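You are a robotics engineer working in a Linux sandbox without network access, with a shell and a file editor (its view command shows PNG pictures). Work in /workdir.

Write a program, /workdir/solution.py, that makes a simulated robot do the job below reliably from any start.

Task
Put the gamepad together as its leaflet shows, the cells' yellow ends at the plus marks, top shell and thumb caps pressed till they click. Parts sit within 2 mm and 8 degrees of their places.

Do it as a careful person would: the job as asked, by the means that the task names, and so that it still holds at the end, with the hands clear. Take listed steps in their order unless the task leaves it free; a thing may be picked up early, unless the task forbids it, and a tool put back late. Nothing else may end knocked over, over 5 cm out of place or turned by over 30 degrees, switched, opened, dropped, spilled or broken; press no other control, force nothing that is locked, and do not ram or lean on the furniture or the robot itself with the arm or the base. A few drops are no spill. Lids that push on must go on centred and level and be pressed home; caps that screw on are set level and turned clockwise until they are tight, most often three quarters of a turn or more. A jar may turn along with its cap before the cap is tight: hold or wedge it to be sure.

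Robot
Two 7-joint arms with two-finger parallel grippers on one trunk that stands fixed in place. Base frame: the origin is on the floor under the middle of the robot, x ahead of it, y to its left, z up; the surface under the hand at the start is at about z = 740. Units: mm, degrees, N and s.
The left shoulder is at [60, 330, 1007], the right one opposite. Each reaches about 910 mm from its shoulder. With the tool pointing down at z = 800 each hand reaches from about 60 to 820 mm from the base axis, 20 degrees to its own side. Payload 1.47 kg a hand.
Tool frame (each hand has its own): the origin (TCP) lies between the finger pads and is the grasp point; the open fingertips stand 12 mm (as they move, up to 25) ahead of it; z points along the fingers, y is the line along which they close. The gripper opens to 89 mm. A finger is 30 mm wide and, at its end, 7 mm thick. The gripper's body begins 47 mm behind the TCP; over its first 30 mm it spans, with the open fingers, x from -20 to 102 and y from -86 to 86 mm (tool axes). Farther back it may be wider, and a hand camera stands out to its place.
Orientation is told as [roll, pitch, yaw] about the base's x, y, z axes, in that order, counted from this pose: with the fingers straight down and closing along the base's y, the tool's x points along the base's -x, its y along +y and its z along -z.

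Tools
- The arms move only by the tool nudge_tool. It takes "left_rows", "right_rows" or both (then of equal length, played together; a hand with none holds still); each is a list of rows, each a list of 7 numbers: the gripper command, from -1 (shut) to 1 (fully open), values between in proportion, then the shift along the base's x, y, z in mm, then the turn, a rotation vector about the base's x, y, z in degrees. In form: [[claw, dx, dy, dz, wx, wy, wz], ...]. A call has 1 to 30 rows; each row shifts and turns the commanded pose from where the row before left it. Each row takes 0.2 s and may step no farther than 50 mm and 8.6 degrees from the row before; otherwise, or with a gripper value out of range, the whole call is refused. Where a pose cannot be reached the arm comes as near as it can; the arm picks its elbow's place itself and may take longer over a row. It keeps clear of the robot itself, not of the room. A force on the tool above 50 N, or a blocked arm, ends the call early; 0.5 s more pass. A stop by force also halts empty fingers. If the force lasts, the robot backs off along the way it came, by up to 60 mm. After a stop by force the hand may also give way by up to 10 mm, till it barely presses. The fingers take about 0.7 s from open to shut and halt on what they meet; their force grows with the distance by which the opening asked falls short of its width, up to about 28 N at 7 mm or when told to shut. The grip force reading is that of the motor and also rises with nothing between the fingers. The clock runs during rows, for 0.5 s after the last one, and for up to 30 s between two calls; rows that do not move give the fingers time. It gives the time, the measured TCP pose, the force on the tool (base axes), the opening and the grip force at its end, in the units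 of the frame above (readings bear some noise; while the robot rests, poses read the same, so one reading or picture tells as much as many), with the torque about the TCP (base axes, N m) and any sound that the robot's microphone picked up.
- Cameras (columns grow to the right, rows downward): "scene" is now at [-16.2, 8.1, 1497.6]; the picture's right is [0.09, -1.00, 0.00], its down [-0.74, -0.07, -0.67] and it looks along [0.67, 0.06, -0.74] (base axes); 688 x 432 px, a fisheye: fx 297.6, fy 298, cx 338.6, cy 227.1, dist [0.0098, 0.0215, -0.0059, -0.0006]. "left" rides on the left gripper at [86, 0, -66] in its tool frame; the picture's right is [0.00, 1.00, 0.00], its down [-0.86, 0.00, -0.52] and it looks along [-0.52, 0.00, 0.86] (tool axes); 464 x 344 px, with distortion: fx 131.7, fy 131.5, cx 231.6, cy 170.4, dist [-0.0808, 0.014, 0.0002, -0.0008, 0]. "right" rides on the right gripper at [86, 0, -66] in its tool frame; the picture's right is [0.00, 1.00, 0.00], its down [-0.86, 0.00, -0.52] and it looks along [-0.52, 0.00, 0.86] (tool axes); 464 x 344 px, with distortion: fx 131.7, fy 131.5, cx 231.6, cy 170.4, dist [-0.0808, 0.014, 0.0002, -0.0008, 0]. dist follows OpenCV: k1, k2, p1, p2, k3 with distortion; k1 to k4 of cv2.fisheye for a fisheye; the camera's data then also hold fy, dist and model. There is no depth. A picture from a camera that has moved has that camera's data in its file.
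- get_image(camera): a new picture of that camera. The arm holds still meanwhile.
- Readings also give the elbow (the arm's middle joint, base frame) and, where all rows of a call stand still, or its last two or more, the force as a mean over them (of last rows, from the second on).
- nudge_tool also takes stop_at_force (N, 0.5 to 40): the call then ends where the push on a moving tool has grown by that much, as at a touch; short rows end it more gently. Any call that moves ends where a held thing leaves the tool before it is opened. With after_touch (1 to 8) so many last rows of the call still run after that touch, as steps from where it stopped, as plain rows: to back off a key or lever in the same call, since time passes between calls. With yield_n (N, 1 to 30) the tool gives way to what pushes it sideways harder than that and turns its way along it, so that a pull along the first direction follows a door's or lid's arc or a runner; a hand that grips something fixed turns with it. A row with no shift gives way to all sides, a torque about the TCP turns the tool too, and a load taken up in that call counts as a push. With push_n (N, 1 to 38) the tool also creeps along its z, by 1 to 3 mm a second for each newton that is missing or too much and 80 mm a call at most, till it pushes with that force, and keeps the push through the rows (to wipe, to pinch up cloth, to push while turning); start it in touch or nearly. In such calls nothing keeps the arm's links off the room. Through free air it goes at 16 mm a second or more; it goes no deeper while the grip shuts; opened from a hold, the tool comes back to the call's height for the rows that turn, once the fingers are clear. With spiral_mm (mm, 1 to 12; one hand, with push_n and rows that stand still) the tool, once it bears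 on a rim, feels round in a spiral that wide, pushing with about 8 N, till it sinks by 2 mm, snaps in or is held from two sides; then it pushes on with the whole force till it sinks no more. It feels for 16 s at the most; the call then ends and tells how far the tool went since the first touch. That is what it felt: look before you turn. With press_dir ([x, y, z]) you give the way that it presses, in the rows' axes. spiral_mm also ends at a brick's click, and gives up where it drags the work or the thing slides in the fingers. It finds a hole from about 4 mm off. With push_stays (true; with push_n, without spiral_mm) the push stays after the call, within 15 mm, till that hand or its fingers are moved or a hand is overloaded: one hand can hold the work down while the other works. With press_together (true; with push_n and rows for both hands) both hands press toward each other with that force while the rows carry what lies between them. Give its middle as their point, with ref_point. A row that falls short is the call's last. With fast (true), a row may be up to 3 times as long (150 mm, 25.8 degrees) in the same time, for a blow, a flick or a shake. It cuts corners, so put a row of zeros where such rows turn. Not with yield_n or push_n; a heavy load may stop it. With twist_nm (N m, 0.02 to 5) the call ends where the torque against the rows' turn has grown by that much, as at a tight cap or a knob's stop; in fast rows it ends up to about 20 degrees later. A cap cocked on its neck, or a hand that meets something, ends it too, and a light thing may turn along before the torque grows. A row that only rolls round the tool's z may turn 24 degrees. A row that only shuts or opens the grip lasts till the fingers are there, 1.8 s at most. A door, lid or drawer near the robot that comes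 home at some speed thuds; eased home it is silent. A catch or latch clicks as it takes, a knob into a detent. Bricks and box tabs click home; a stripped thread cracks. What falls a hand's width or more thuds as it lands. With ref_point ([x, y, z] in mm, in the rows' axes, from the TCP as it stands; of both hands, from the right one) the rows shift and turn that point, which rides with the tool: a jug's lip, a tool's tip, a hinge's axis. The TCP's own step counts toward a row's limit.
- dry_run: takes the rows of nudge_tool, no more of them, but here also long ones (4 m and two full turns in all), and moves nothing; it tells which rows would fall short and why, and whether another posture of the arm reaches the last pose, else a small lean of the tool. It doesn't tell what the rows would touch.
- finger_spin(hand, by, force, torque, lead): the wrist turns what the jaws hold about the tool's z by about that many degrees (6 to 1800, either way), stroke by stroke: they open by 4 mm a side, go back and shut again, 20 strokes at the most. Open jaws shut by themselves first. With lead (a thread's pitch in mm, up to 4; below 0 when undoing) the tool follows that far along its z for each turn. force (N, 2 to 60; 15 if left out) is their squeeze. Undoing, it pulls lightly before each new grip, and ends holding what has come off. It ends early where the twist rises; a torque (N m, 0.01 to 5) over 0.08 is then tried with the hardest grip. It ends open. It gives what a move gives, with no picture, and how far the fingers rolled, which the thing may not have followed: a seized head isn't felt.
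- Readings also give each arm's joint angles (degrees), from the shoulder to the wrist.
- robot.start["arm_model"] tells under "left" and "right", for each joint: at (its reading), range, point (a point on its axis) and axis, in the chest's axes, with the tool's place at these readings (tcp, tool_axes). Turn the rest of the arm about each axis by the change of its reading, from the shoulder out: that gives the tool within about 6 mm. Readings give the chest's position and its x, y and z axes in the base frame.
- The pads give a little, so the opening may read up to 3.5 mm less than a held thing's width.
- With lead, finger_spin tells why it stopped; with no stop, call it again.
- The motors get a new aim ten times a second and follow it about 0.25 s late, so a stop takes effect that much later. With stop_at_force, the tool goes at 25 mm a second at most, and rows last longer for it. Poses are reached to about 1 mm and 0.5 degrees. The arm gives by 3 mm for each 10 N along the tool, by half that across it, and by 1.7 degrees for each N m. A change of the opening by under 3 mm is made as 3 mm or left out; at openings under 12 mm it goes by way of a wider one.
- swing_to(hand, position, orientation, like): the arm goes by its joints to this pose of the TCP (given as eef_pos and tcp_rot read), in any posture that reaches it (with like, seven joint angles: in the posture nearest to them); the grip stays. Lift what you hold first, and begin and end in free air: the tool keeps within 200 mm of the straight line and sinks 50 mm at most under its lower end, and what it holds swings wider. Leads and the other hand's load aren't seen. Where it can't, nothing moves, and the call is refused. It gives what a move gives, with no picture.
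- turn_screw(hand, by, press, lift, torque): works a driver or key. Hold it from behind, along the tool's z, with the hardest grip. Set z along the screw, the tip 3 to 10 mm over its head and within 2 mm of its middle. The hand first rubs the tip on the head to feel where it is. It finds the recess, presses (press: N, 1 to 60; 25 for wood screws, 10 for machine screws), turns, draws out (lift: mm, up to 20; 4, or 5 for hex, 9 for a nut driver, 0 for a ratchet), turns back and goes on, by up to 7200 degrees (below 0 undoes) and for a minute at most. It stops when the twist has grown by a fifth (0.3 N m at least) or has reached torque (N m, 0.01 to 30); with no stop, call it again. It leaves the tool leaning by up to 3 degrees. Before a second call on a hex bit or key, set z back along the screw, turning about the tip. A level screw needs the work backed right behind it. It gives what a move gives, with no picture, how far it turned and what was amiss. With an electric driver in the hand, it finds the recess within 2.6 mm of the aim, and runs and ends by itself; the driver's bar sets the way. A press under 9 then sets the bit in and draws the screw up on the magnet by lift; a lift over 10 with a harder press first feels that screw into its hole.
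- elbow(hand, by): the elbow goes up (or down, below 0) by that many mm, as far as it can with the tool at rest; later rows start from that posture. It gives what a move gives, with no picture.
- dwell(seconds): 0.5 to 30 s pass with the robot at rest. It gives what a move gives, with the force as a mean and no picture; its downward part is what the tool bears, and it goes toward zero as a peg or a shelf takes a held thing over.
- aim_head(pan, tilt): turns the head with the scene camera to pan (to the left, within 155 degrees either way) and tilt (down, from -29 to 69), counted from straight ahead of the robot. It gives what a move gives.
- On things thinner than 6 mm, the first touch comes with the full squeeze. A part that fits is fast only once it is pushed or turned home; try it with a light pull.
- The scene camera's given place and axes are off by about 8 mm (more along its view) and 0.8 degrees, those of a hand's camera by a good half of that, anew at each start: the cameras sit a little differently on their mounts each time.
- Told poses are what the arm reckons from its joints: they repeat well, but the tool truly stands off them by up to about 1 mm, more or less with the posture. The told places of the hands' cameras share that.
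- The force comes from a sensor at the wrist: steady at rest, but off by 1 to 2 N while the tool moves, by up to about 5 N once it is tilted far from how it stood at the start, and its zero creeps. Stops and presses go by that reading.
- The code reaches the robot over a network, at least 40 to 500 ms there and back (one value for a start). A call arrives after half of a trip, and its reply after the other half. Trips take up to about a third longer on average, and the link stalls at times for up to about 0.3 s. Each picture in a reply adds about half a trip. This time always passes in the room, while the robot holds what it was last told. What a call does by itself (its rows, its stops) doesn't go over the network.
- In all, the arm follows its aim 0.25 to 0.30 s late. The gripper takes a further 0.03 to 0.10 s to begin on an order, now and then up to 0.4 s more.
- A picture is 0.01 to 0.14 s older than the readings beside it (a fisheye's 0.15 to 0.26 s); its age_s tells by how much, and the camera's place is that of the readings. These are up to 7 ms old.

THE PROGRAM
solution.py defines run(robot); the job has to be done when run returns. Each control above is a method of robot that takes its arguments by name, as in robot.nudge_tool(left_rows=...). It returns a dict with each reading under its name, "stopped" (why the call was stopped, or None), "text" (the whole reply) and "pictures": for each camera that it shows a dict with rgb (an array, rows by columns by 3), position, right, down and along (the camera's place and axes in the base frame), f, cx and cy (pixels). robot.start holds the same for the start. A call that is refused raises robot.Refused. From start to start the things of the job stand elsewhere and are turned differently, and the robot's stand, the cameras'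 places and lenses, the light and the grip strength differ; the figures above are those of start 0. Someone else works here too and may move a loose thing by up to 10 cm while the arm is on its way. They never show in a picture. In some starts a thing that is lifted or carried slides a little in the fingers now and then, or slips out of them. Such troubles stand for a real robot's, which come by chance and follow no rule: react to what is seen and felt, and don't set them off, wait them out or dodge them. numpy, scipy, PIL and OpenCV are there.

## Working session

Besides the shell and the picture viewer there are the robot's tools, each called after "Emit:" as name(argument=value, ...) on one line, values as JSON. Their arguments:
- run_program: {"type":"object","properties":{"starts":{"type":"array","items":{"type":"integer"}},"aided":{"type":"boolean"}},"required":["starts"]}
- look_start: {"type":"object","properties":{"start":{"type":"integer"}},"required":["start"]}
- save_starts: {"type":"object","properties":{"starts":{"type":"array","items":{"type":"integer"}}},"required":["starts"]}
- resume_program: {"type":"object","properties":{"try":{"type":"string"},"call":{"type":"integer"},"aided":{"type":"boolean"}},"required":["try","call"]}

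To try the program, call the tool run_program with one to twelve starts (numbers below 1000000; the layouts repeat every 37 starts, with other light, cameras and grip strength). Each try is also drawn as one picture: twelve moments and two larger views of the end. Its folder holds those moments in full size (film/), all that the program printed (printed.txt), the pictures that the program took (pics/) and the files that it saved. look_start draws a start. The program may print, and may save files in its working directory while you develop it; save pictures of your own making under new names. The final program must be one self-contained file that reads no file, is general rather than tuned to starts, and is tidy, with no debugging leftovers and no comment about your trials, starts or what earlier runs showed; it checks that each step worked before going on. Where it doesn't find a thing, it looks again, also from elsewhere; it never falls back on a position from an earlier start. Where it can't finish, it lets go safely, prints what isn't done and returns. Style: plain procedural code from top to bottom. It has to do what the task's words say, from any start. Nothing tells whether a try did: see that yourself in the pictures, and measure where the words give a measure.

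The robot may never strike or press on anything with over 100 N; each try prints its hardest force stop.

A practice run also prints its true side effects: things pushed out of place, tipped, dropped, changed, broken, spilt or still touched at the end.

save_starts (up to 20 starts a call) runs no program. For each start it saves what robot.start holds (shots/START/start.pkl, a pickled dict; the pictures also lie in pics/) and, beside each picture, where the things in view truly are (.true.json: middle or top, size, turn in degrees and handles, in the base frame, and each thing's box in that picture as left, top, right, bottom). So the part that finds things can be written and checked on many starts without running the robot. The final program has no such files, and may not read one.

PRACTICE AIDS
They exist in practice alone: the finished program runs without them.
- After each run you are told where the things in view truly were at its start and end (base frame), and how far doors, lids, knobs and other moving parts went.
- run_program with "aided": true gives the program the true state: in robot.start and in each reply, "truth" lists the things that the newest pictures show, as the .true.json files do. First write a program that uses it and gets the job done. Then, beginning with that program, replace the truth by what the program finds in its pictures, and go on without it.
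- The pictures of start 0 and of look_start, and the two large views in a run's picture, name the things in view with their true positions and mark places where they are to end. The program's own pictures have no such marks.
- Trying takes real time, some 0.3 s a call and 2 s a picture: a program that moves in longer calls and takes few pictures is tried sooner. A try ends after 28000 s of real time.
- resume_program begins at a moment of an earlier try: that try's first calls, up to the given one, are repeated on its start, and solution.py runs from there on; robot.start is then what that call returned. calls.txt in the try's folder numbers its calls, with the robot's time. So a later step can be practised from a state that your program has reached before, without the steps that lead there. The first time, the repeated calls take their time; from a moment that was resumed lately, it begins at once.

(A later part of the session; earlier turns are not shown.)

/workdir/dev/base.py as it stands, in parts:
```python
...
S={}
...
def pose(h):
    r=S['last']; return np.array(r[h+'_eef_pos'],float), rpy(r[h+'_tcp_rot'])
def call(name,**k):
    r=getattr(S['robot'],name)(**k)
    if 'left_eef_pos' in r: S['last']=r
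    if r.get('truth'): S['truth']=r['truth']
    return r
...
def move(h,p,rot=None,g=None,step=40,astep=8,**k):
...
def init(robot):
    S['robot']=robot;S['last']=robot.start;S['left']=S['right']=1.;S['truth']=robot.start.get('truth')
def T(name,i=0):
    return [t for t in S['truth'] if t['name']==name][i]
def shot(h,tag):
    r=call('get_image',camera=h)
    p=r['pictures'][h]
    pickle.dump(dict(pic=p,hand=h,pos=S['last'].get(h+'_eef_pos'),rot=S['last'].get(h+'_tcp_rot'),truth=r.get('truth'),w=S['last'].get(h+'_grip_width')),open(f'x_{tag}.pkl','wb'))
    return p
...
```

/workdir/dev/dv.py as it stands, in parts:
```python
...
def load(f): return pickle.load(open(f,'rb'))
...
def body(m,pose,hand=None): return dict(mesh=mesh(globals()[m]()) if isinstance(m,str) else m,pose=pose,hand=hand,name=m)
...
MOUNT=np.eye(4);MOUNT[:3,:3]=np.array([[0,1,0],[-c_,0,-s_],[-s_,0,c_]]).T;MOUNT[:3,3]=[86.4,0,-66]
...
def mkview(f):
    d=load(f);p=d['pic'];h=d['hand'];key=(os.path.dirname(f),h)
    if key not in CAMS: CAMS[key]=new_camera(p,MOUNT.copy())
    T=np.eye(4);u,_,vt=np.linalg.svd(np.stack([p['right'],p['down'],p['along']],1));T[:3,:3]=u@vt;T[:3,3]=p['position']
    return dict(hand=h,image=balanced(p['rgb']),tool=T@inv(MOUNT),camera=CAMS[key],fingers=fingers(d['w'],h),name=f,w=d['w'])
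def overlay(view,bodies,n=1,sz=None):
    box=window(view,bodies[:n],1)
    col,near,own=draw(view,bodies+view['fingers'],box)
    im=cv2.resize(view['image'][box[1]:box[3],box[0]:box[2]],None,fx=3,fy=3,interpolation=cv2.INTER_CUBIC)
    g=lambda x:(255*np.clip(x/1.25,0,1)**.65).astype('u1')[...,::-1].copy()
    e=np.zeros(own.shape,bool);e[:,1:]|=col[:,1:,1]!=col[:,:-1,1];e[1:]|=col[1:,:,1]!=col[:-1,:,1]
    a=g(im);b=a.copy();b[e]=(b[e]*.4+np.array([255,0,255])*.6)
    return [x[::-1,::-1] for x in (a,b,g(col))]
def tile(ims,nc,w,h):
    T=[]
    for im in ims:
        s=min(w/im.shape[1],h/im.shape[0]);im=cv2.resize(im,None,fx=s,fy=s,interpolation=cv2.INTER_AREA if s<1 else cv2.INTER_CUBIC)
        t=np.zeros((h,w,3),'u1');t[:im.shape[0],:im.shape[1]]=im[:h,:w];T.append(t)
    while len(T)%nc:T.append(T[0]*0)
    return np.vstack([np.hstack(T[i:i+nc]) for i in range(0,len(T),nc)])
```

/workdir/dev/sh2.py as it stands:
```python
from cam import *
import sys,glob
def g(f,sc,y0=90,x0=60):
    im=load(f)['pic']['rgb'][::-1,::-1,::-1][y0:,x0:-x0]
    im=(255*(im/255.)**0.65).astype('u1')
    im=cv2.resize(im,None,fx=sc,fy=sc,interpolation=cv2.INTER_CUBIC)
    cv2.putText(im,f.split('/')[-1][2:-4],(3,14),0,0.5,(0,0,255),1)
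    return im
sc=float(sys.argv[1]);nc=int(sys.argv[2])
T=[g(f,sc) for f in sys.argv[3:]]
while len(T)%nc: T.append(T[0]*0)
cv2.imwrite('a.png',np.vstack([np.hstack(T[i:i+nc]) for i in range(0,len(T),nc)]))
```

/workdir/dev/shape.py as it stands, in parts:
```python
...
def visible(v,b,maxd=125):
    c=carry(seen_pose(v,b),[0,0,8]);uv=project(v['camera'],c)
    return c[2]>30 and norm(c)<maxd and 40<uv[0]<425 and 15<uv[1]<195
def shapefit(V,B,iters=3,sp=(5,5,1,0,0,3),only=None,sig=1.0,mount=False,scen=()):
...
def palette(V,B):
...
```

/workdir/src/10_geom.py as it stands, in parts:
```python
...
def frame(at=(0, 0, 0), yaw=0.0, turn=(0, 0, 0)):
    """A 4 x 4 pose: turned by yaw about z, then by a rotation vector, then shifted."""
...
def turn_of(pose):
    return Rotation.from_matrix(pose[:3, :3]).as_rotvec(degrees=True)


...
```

```bash
cd /workdir/dev; cat > t4.py <<'E'
from shape import *
R='../runs/006_start2/'
V=[mkview(f) for f in sorted(glob.glob(R+'x_tr*.pkl'))]
V[0]['camera']['blur']=1.0
B=[body(n,frame(p,y)) for n,p,y in(('dpad',(523,-184,744),-85),('buttons',(527,-238,744),-85),('menu',(585,-206,744),-85),('stick',(645,-174,744),-85),('cap',(709,-170,744),-85),('cap',(713,-222,744),-85),('top',(673,-9,740),-102))]
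t=time.time()
print(fit(V[::2],[(b,(1,1,0,0,0,1)) for b in B],scales=(4,2,1),mount=(5,5,5,1,1,1)),time.time()-t)
m=inv(MOUNT)@V[0]['camera']['mount'];print(m[:3,3],turn_of(m))
ims=[]
for b in B[:5]+B[6:]:
    W=[v for v in V if visible(v,b,110 if b['name']!='top' else 140)]
    shapefit(W,[b],6 if b['name']!='top' else 3,sp=(3,3,.02,0,0,2),only=[b['name']]);palette(W,[b])
    ims+=overlay(W[1],[b])+overlay(W[-1],[b])
print(fit(V[::2],[(b,(1,1,0,0,0,1)) for b in B],scales=(1,),mount=(5,5,5,1,1,1)),time.time()-t)
m=inv(MOUNT)@V[0]['camera']['mount'];print(m[:3,3],turn_of(m));np.save('mR.npy',np.r_[m[:3,3],turn_of(m)])
cv2.imwrite('a.png',tile(ims,6,266,230))
W=[mkview(f) for f in sorted(glob.glob(R+'x_fing*.pkl'))]
for v in W:
    F=v['fingers'];v['fingers']=[]
    p0=[f['pose'].copy() for f in F]
    print(v['w'],fit([v],[(f,(0,2,2,0,0,0)) for f in F],scales=(2,1)),[(inv(p)@f['pose'])[:3,3] for p,f in zip(p0,F)])
E
export OMP_NUM_THREADS=1 OPENBLAS_NUM_THREADS=1; time python3 t4.py | grep -v "} [0-4] " ; sed -n '/def stick/,$p' models_v.py | grep 'v('
```

```text
0.7293075819810232 35.04686617851257
[0.55 3.37 8.15] [0.13 0.2  0.49]
{'dpad'} 5 4076 0.06 [(array([ 523.16, -183.41,  743.95]), np.float64(-85.21))]
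    dpad [0.18 0.18 0.19] 5430 [0.18 0.18 0.17] 0.05
    dpad [0.25 0.26 0.28] 670 [0.22 0.22 0.22] 0.09
    dpad [0.27 0.27 0.28] 4621 [0.22 0.22 0.23] 0.13
    dpad [0.3  0.3  0.31] 3898 [0.26 0.27 0.29] 0.13
    dpad [0.42 0.43 0.47] 14397 [0.53 0.55 0.62] 0.16
{'buttons'} 5 5172 0.24 [(array([ 527.46, -237.33,  743.79]), np.float64(-85.5))]
    buttons [0.12 0.37 0.33] 1950 [0.15 0.31 0.29] 0.08
    buttons [0.15 0.47 0.41] 226 [0.16 0.38 0.36] 0.08
    buttons [0.18 0.29 0.48] 1322 [0.16 0.22 0.33] 0.13
    buttons [0.2  0.62 0.55] 1321 [0.21 0.58 0.59] 0.15
    buttons [0.23 0.36 0.6 ] 193 [0.19 0.3  0.52] 0.13
    buttons [0.3  0.48 0.8 ] 1159 [0.26 0.47 0.84] 0.15
    buttons [0.6  0.3  0.12] 1294 [0.37 0.21 0.11] 0.1
    buttons [0.6  0.47 0.12] 1869 [0.53 0.42 0.13] 0.13
    buttons [0.75 0.38 0.15] 186 [0.54 0.29 0.13] 0.1
    buttons [0.75 0.59 0.15] 197 [0.68 0.55 0.14] 0.13
    buttons [0.88 0.88 0.9 ] 9839 [0.51 0.5  0.51] 0.21
    buttons [1.  0.5 0.2] 1183 [0.73 0.39 0.19] 0.16
    buttons [1.   0.78 0.2 ] 1260 [0.95 0.78 0.22] 0.18
{'menu'} 5 2181 0.05 [(array([ 585.23, -205.66,  744.02]), np.float64(-85.39))]
    menu [0.3  0.2  0.42] 4428 [0.3  0.23 0.42] 0.06
    menu [0.5  0.33 0.7 ] 5221 [0.38 0.28 0.6 ] 0.14
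{'stick'} 5 3416 0.15 [(array([ 644.9 , -173.85,  744.23]), np.float64(-85.19))]
    stick [0.1  0.16 0.3 ] 67 [0.22 0.26 0.35] 0.07
    stick [0.12 0.37 0.34] 361 [0.24 0.42 0.43] 0.14
    stick [0.15 0.21 0.27] 111 [0.15 0.28 0.4 ] 0.08
    stick [0.17 0.26 0.5 ] 2825 [0.2  0.29 0.5 ] 0.15
    stick [0.2  0.62 0.56] 1049 [0.18 0.65 0.65] 0.14
    stick [0.22 0.19 0.19] 209 [0.27 0.23 0.22] 0.07
    stick [0.25 0.35 0.45] 612 [0.29 0.28 0.27] 0.2
    stick [0.3 0.2 0.2] 2166 [0.29 0.2  0.2 ] 0.13
    stick [0.36 0.32 0.32] 106 [0.22 0.18 0.18] 0.11
    stick [0.66 0.57 0.51] 906 [0.36 0.41 0.5 ] 0.17
    stick [0.85 0.72 0.65] 1129 [0.57 0.51 0.5 ] 0.22
{'cap'} 5 965 0.89 [(array([ 708.77, -169.65,  743.83]), np.float64(-88.52))]
    cap [0.51 0.16 0.14] 1167 [0.37 0.11 0.09] 0.08
    cap [0.62 0.2  0.17] 940 [0.35 0.16 0.14] 0.13
    cap [0.85 0.27 0.23] 4759 [0.8  0.29 0.27] 0.1
    cap [0.75 0.24 0.2 ] 218 [0.72 0.23 0.21] 0.09
    top [0.15 0.2  0.15] 28000 [0.07 0.09 0.07] 0.08
    top [0.66 0.66 0.66] 1732 [0.35 0.37 0.32] 0.13
    top [1.1 1.1 1.1] 164168 [0.95 0.94 0.93] 0.18
    top [0.54 0.54 0.54] 231 [0.26 0.26 0.23] 0.23
0.7704866627852122 96.97296619415283
[0.64 3.5  8.14] [0.21 0.17 0.49]
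0.0 0.7126695513725281 [array([ 0.  , -0.96, -2.66]), array([-0.  ,  1.36, -1.24])]
10.5 0.7684817314147949 [array([ 0.  ,  0.46, -2.86]), array([ 0.  ,  1.47, -2.39])]
18.5 0.7833295464515686 [array([ 0.  ,  1.2 , -2.96]), array([-0.  ,  1.18, -2.49])]
24.4 0.8158407807350159 [array([ 0.  ,  0.88, -2.6 ]), array([ 0.  ,  0.91, -2.35])]
35.3 0.8326060175895691 [array([ 0.  ,  0.35, -2.72]), array([ 0.  ,  0.57, -2.31])]
55.2 0.8723861575126648 [array([ 0.  , -0.29, -3.09]), array([ 0.  , -0.04, -2.7 ])]
70.3 0.8351563215255737 [array([ 0.  ,  0.02, -2.56]), array([ 0.  ,  0.32, -2.22])]
88.4 0.811761200428009 [array([ 0.  ,  0.01, -2.41]), array([-0.  ,  0.28, -2.08])]
    T=(.2,.62,.56);z=v(2.82)
    f=block(oblong(0,0,v(11.88),v(10.39),v(6.01)),0,z,(.17,.26,.5))
    x,y,h,zt=v(-1.18),v(-0.09),v(6.51),v(14.55)
    f+=block(oblong(x,y,h,h),z,zt,(1.1,.95,.85),(.85,.72,.65))+flat(circle(x,y,v(5.52)),zt+.1,(.3,.2,.2))
    w,d,zz=v(4.43),v(1.44),v(13.76)
    f+=block(oblong(x+h+2,y,v(2.20),v(4.07)),z,v(7.58),(.25,.35,.45))
    f+=block(oblong(x,y,v(1.14),v(1.31)),zt,v(22.62),(.36,.32,.32))
    z=v(1.79);zt=v(17.38);a,b,z2=v(10.85),v(3.52),v(20.14);h=v(12.86)
    return (block(oblong(0,0,h,h),0,z,(.27,.27,.28))+block(circle(0,0,v(11.21)),z,zt,(.3,.3,.31))
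    z=v(2.05);h=v(13.46);d,r,z1,c,z2=v(8.45),v(4.05),v(18.56),v(-0.78),v(20.46)
    f=block(oblong(0,0,h,h,v(3.90)),0,z,(.8,.8,.8),(.88,.88,.9))
    C=(.5,.33,.7);z=v(1.69);z1=v(16.23)
    f=block(oblong(0,0,v(15.85),v(4.35)),0,z,C)+block(oblong(0,0,v(12.51),v(2.99)),z,z1,C)
    d,r,z2=v(10.03),v(2.72),v(18.59)
    R=(.85,.27,.23);z=v(14.50);n=v(-1.41)
    return solid(circle(0,0,v(8.93)),[(v(-0.47),0),(v(0.07),v(-0.47)),(n,v(3.74)),(n-.01,v(10.03)),(-.01,v(9.77)),(0,z-1),(v(-1.01),z)],R)
    o=outline();z=v(21.87);c=v(-0.24);t=v(1.97)
    kx,ky=v(48.93),v(23.44);sx,sy,sr=v(19.02),v(4.49),v(9.63);pd,pr=v(8.56),v(4.89);my,mx,mr=v(31.42),v(11.19),v(3.88)
    holes=[circle(-kx,ky,v(12.66)),np.vstack([circle(mx,my,mr,-90,90),circle(-mx,my,mr,90,270)]),circle(-sx,sy,sr),circle(sx,sy,sr)]
    g=v(0.14)
    C=(.2,.2,.2);t=v(7);t2=v(10);l=v(-17)
    return block(oblong(0,t/2+v(0),v(15),t/2),l,v(0),C)+block(oblong(0,t2/2,v(15),t2/2),-42,l,C)
real	1m38.548s
user	1m35.468s
sys	0m2.591s
```

View /workdir/dev/a.png

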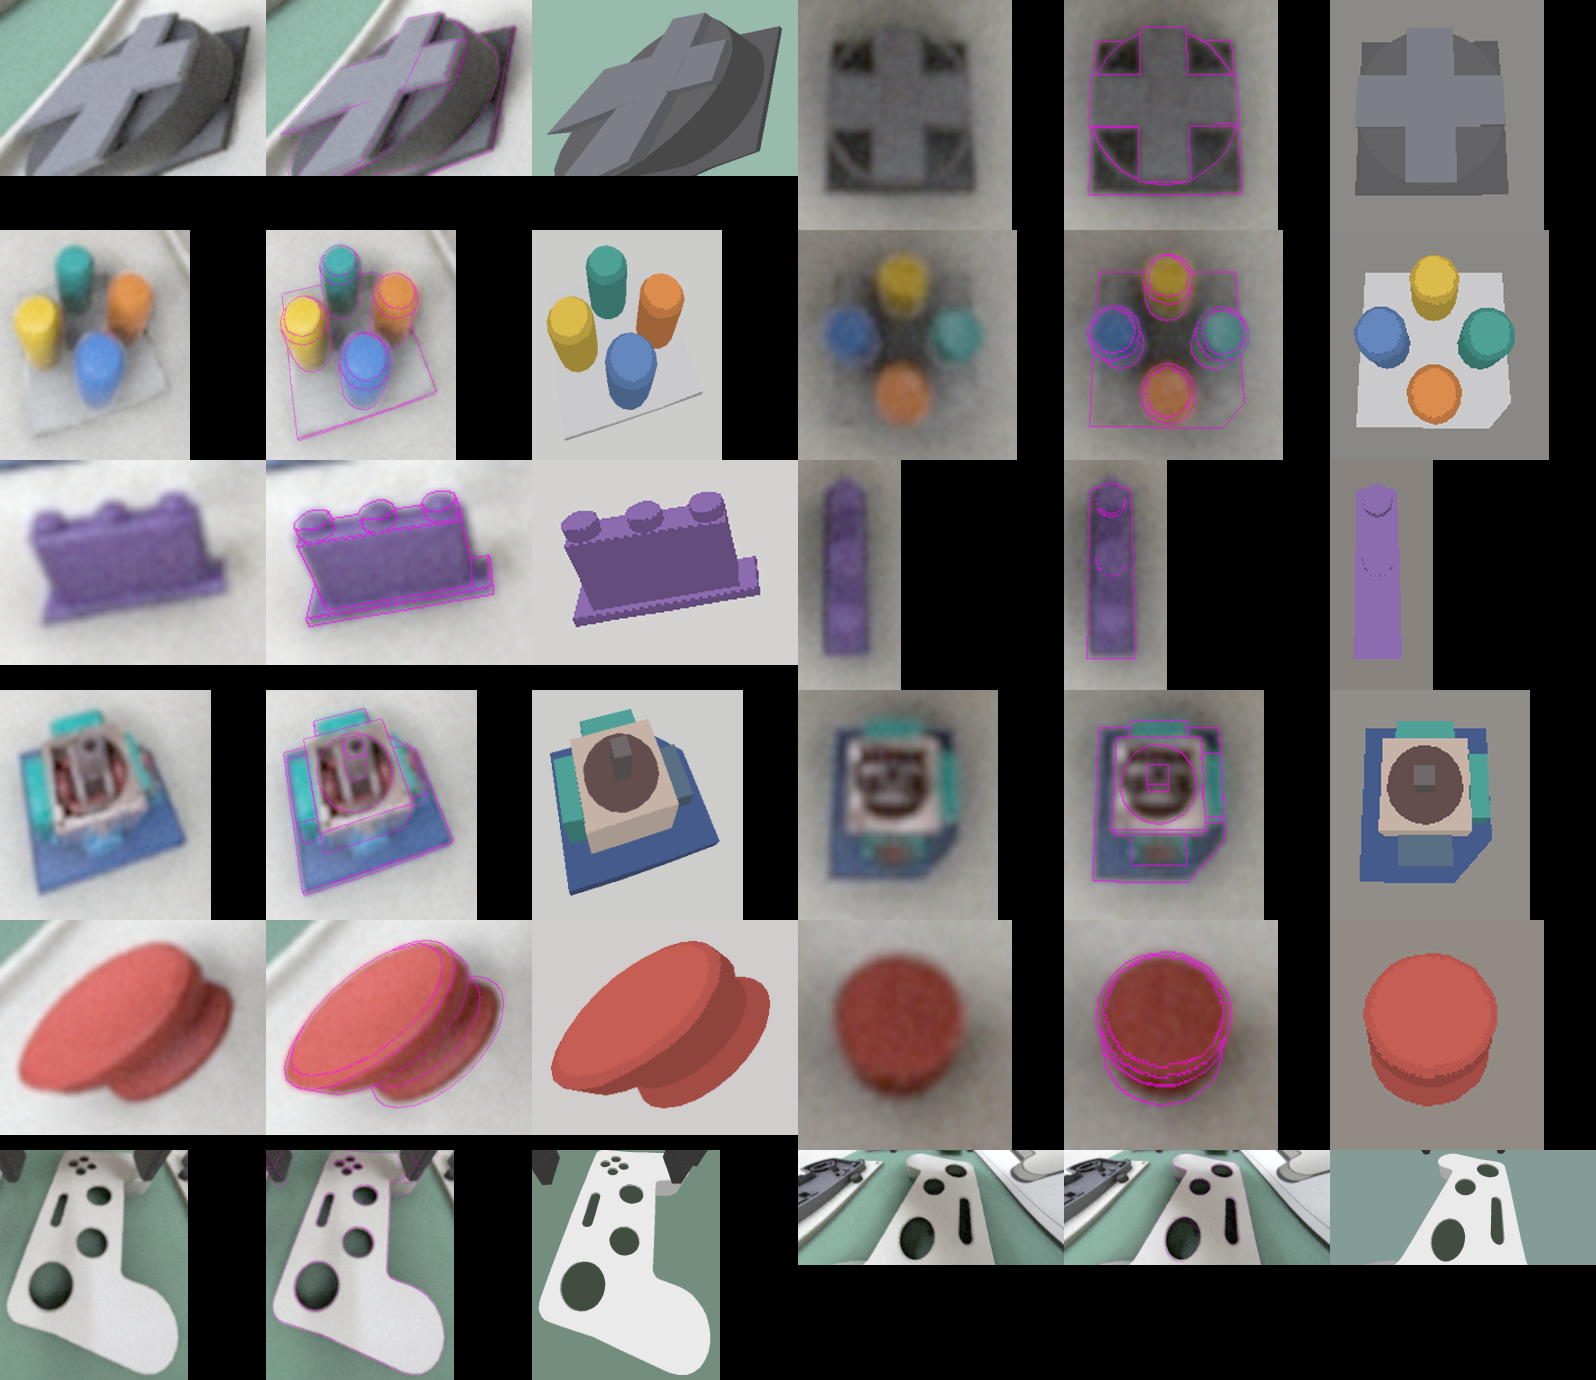

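```bash
cd /workdir
cat dev/base.py > solution.py; cat >> solution.py <<'E'
def run(robot):
    init(robot)
    tr=list(S['truth'])
    def P(n,i=0): return np.array([t for t in tr if t['name']==n][i]['centre'])
    def tip(w): return np.interp(w,[0,10,18,24,35,55,70,88.5],[24.4,25.1,25.3,25,24.5,22.1,18.7,12.4])
    def other(tag):
        call('dwell',seconds=.5)
        shot('left',tag);d=pickle.load(open(f'x_{tag}.pkl','rb'));r=S['last']
        d['other']=(r['right_eef_pos'],r['right_tcp_rot'],r['right_grip_width']);pickle.dump(d,open(f'x_{tag}.pkl','wb'))
    call('swing_to',hand='left',position=[450,150,870],orientation=[0,0,270],like=[25,10,0,110,0,60,115])
    call('swing_to',hand='right',position=[450,-200,870],orientation=[0,0,-90],like=[20,10,0,110,0,60,-70])
    def show(tag,yaws):
        move('right',[430,-170,860])
        move('right',[430,-120,810])
        for y in yaws:
            move('right',[430,-120,810],[0,0,y])
            r=move('left',[430,-45,800],[0,-30,270]);print(tag,r['left_eef_pos'],r['left_tcp_rot'])
            other(f'{tag}{-y}')
            move('left',[430,40,820])
        move('right',[430,-170,860])
    for n,w,z,a in(('red thumb cap',18,756,0),('plug-in stick module',17,753,0),('plug-in stick module',17,753,-90),('plug-in stick module',17,756,-90),('direction pad',23,756,0),('button pad',20,756,-45),('menu key strip',25,752,-90)):
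        p=P(n);rot=[0,0,-85+a]
        move('right',[p[0],p[1],830],rot,g=(w+12)/44.5-1)
        move('right',[p[0],p[1],z+tip(w)],step=10)
        call('nudge_tool',right_rows=[[-1,0,0,0,0,0,0]]);S['right']=-1
        r=move('right',[p[0],p[1],830]);print(n,a,z,r['right_grip_width'],r['right_grasp_force'],r['right_wrist_force'],T(n))
        shot('right',f'hold_{n[:4]}{-a}_{z}')
        if n[0] in 'rp' and z+a in(756,753):
            show(n[:3],(-90,-45) if n[0]=='r' else (-90,))
            move('right',[p[0],p[1],830],rot)
        r=move('right',[p[0],p[1],z+tip(w)-.5],step=10,stop_at_force=3)
        move('right',pose('right')[0],g=(w+12)/44.5-1)
        move('right',[p[0],p[1],830])
    move('right',[430,-170,860],g=-1)
    show('fin',(-90,-45))
E
```

```text
(no output)
```

Emit:
run_program(starts=[2], aided=true)

```text
start 2: the program ran to its end; ended at 159 s after 95 calls; force stops 0; side effects: none; picture: runs/008_start2/film.png
truly, at the start (base frame, mm): rumble motor middle [618.0, 226.0, 754.0], turned -78.0 degrees; battery cell middle [556.0, 187.0, 749.0], turned -78.0 degrees; rumble motor middle [628.0, 176.0, 754.0], turned -78.0 degrees; battery cell middle [517.0, 178.0, 749.0], turned -78.0 degrees; speaker middle [590.0, 194.0, 749.0], turned -78.0 degrees; gamepad board middle [712.0, 176.0, 755.0], turned -90.0 degrees; plug-in stick module middle [645.0, -174.0, 756.0], turned -85.0 degrees; plug-in stick module middle [649.0, -228.0, 756.0], turned -85.0 degrees; direction pad middle [523.0, -184.0, 754.0], turned -85.0 degrees; button pad middle [527.0, -238.0, 755.0], turned -85.0 degrees; menu key strip middle [585.0, -206.0, 754.0], turned -85.0 degrees; top shell middle [673.0, -9.0, 751.0], turned -102.0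 degrees; red thumb cap middle [709.0, -170.0, 751.0], turned -85.0 degrees; red thumb cap middle [713.0, -222.0, 751.0], turned -85.0 degrees; inner parts tray middle [568.0, 189.0, 744.0], turned -78.0 degrees; lower shell middle [530.0, -20.0, 758.0], turned -90.0 degrees
truly, at the end (base frame, mm): gamepad board middle [712.0, 176.0, 755.0], turned -90.0 degrees; plug-in stick module middle [644.0, -176.0, 756.0], turned -85.0 degrees; plug-in stick module middle [649.0, -228.0, 756.0], turned -85.0 degrees; direction pad middle [524.0, -183.0, 754.0], turned -85.0 degrees; button pad middle [528.0, -236.0, 755.0], turned -85.0 degrees; menu key strip middle [585.0, -207.0, 754.0], turned -86.0 degrees; top shell middle [673.0, -9.0, 751.0], turned -102.0 degrees; red thumb cap middle [709.0, -170.0, 751.0], turned -85.0 degrees; red thumb cap middle [713.0, -222.0, 751.0], turned -85.0 degrees; lower shell middle [530.0, -20.0, 758.0], turned -90.0 degrees; green plug middle [491.0, -325.0, 746.0], turned -180.0 degrees; inner parts tray middle [568.0, 189.0, 744.0], turned -78.0 degrees; keys tray middle [619.0, -203.0, 744.0], turned -85.0 degrees; stick jig middle [738.0, -432.0, 785.0], turned -90.0 degrees; leaflet middle [870.0, -33.0, 873.0], turned -89.0 degrees
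'yaw': -85.0, 'tilt': 0, 'foot_top_z': [744.0, 759.0]}
red [434.0, -39.0, 804.3] [0.1, -31.6, -89.8]
red [429.9, -45.0, 799.8] [-0.1, -29.9, -90.0]
stopped stopped in row 5 (right hand): the force on the tool changed by as much as was asked; the commanded pose now lies on the row's line, as far along as the tool got
plug-in stick module 0 753 16.0 27.8 [-0.6, -0.3, -0.3] {'name': 'plug-in stick module', 'centre': [643.0, -174.0, 806.0], 'size': [24.0, 21.0, 24.0], 'yaw': -85.0, 'tilt': 2, 'foot_top_z': [794.0, 818.0]}
plu [434.0, -38.4, 804.5] [0.2, -31.6, -89.9]
stopped stopped in row 6 (right hand): the force on the tool changed by as much as was asked; the commanded pose now lies on the row's line, as far along as the tool got
plug-in stick module -90 753 19.5 27.8 [-0.6, 0.1, -0.8] {'name': 'plug-in stick module', 'centre': [645.0, -175.0, 805.0], 'size': [24.0, 21.0, 24.0], 'yaw': -85.0, 'tilt': 2, 'foot_top_z': [793.0, 817.0]}
stopped stopped in row 6 (right hand): the force on the tool changed by as much as was asked; the commanded pose now lies on the row's line, as far along as the tool got
plug-in stick module -90 756 13.2 27.9 [-0.5, -0.4, -0.3] {'name': 'plug-in stick module', 'centre': [643.0, -178.0, 799.0], 'size': [24.0, 21.0, 24.0], 'yaw': -86.0, 'tilt': 11, 'foot_top_z': [785.0, 813.0]}
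stopped stopped in row 5 (right hand): the force on the tool changed by as much as was asked; the commanded pose now lies on the row's line, as far along as the tool got
direction pad 0 756 22.5 27.9 [-0.8, 0.0, 0.0] {'name': 'direction pad', 'centre': [522.0, -184.0, 803.0], 'size': [26.0, 26.0, 21.0], 'yaw': -85.0, 'tilt': 0, 'foot_top_z': [793.0, 814.0]}
stopped stopped in row 5 (right hand): the force on the tool changed by as much as was asked; the commanded pose now lies on the row's line, as far along as the tool got
button pad -45 756 18.9 27.7 [-0.5, -0.1, 0.0] {'name': 'button pad', 'centre': [528.0, -237.0, 802.0], 'size': [27.0, 27.0, 21.0], 'yaw': -84.0, 'tilt': 1, 'foot_top_z': [791.0, 813.0]}
stopped stopped in row 5 (right hand): the force on the tool changed by as much as was asked; the commanded pose now lies on the row's line, as far along as the tool got
menu key strip -90 752 27.9 28.0 [-0.4, -0.1, 0.3] {'name': 'menu key strip', 'centre': [585.0, -205.0, 807.0], 'size': [32.0, 9.0, 20.0], 'yaw': -86.0, 'tilt': 0, 'foot_top_z': [797.0, 817.0]}
fin [434.0, -38.5, 804.3] [0.3, -31.6, -89.9]
fin [430.6, -44.7, 799.5] [-0.1, -29.9, -90.0]
```

```bash
cd /workdir; cut -c1-230 runs/008*/printed.txt | grep -v stopped; cd dev; python3 sh2.py 1.15 4 ../runs/008*/x_*.pkl
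```

```text
red thumb cap 0 756 0.0 22.8 [-0.2, -0.2, 0.2] {'name': 'red thumb cap', 'centre': [709.0, -170.0, 751.0], 'size': [18.0, 18.0, 15.0], 'yaw': -85.0, 'tilt': 0, 'foot_top_z': [744.0, 759.0]}
red [434.0, -39.0, 804.3] [0.1, -31.6, -89.8]
red [429.9, -45.0, 799.8] [-0.1, -29.9, -90.0]
plug-in stick module 0 753 16.0 27.8 [-0.6, -0.3, -0.3] {'name': 'plug-in stick module', 'centre': [643.0, -174.0, 806.0], 'size': [24.0, 21.0, 24.0], 'yaw': -85.0, 'tilt': 2, 'foot_top_z': [794.0, 818.0]}
plu [434.0, -38.4, 804.5] [0.2, -31.6, -89.9]
plug-in stick module -90 753 19.5 27.8 [-0.6, 0.1, -0.8] {'name': 'plug-in stick module', 'centre': [645.0, -175.0, 805.0], 'size': [24.0, 21.0, 24.0], 'yaw': -85.0, 'tilt': 2, 'foot_top_z': [793.0, 817.0]}
plug-in stick module -90 756 13.2 27.9 [-0.5, -0.4, -0.3] {'name': 'plug-in stick module', 'centre': [643.0, -178.0, 799.0], 'size': [24.0, 21.0, 24.0], 'yaw': -86.0, 'tilt': 11, 'foot_top_z': [785.0, 813.0]}
direction pad 0 756 22.5 27.9 [-0.8, 0.0, 0.0] {'name': 'direction pad', 'centre': [522.0, -184.0, 803.0], 'size': [26.0, 26.0, 21.0], 'yaw': -85.0, 'tilt': 0, 'foot_top_z': [793.0, 814.0]}
button pad -45 756 18.9 27.7 [-0.5, -0.1, 0.0] {'name': 'button pad', 'centre': [528.0, -237.0, 802.0], 'size': [27.0, 27.0, 21.0], 'yaw': -84.0, 'tilt': 1, 'foot_top_z': [791.0, 813.0]}
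menu key strip -90 752 27.9 28.0 [-0.4, -0.1, 0.3] {'name': 'menu key strip', 'centre': [585.0, -205.0, 807.0], 'size': [32.0, 9.0, 20.0], 'yaw': -86.0, 'tilt': 0, 'foot_top_z': [797.0, 817.0]}
fin [434.0, -38.5, 804.3] [0.3, -31.6, -89.9]
fin [430.6, -44.7, 799.5] [-0.1, -29.9, -90.0]
```

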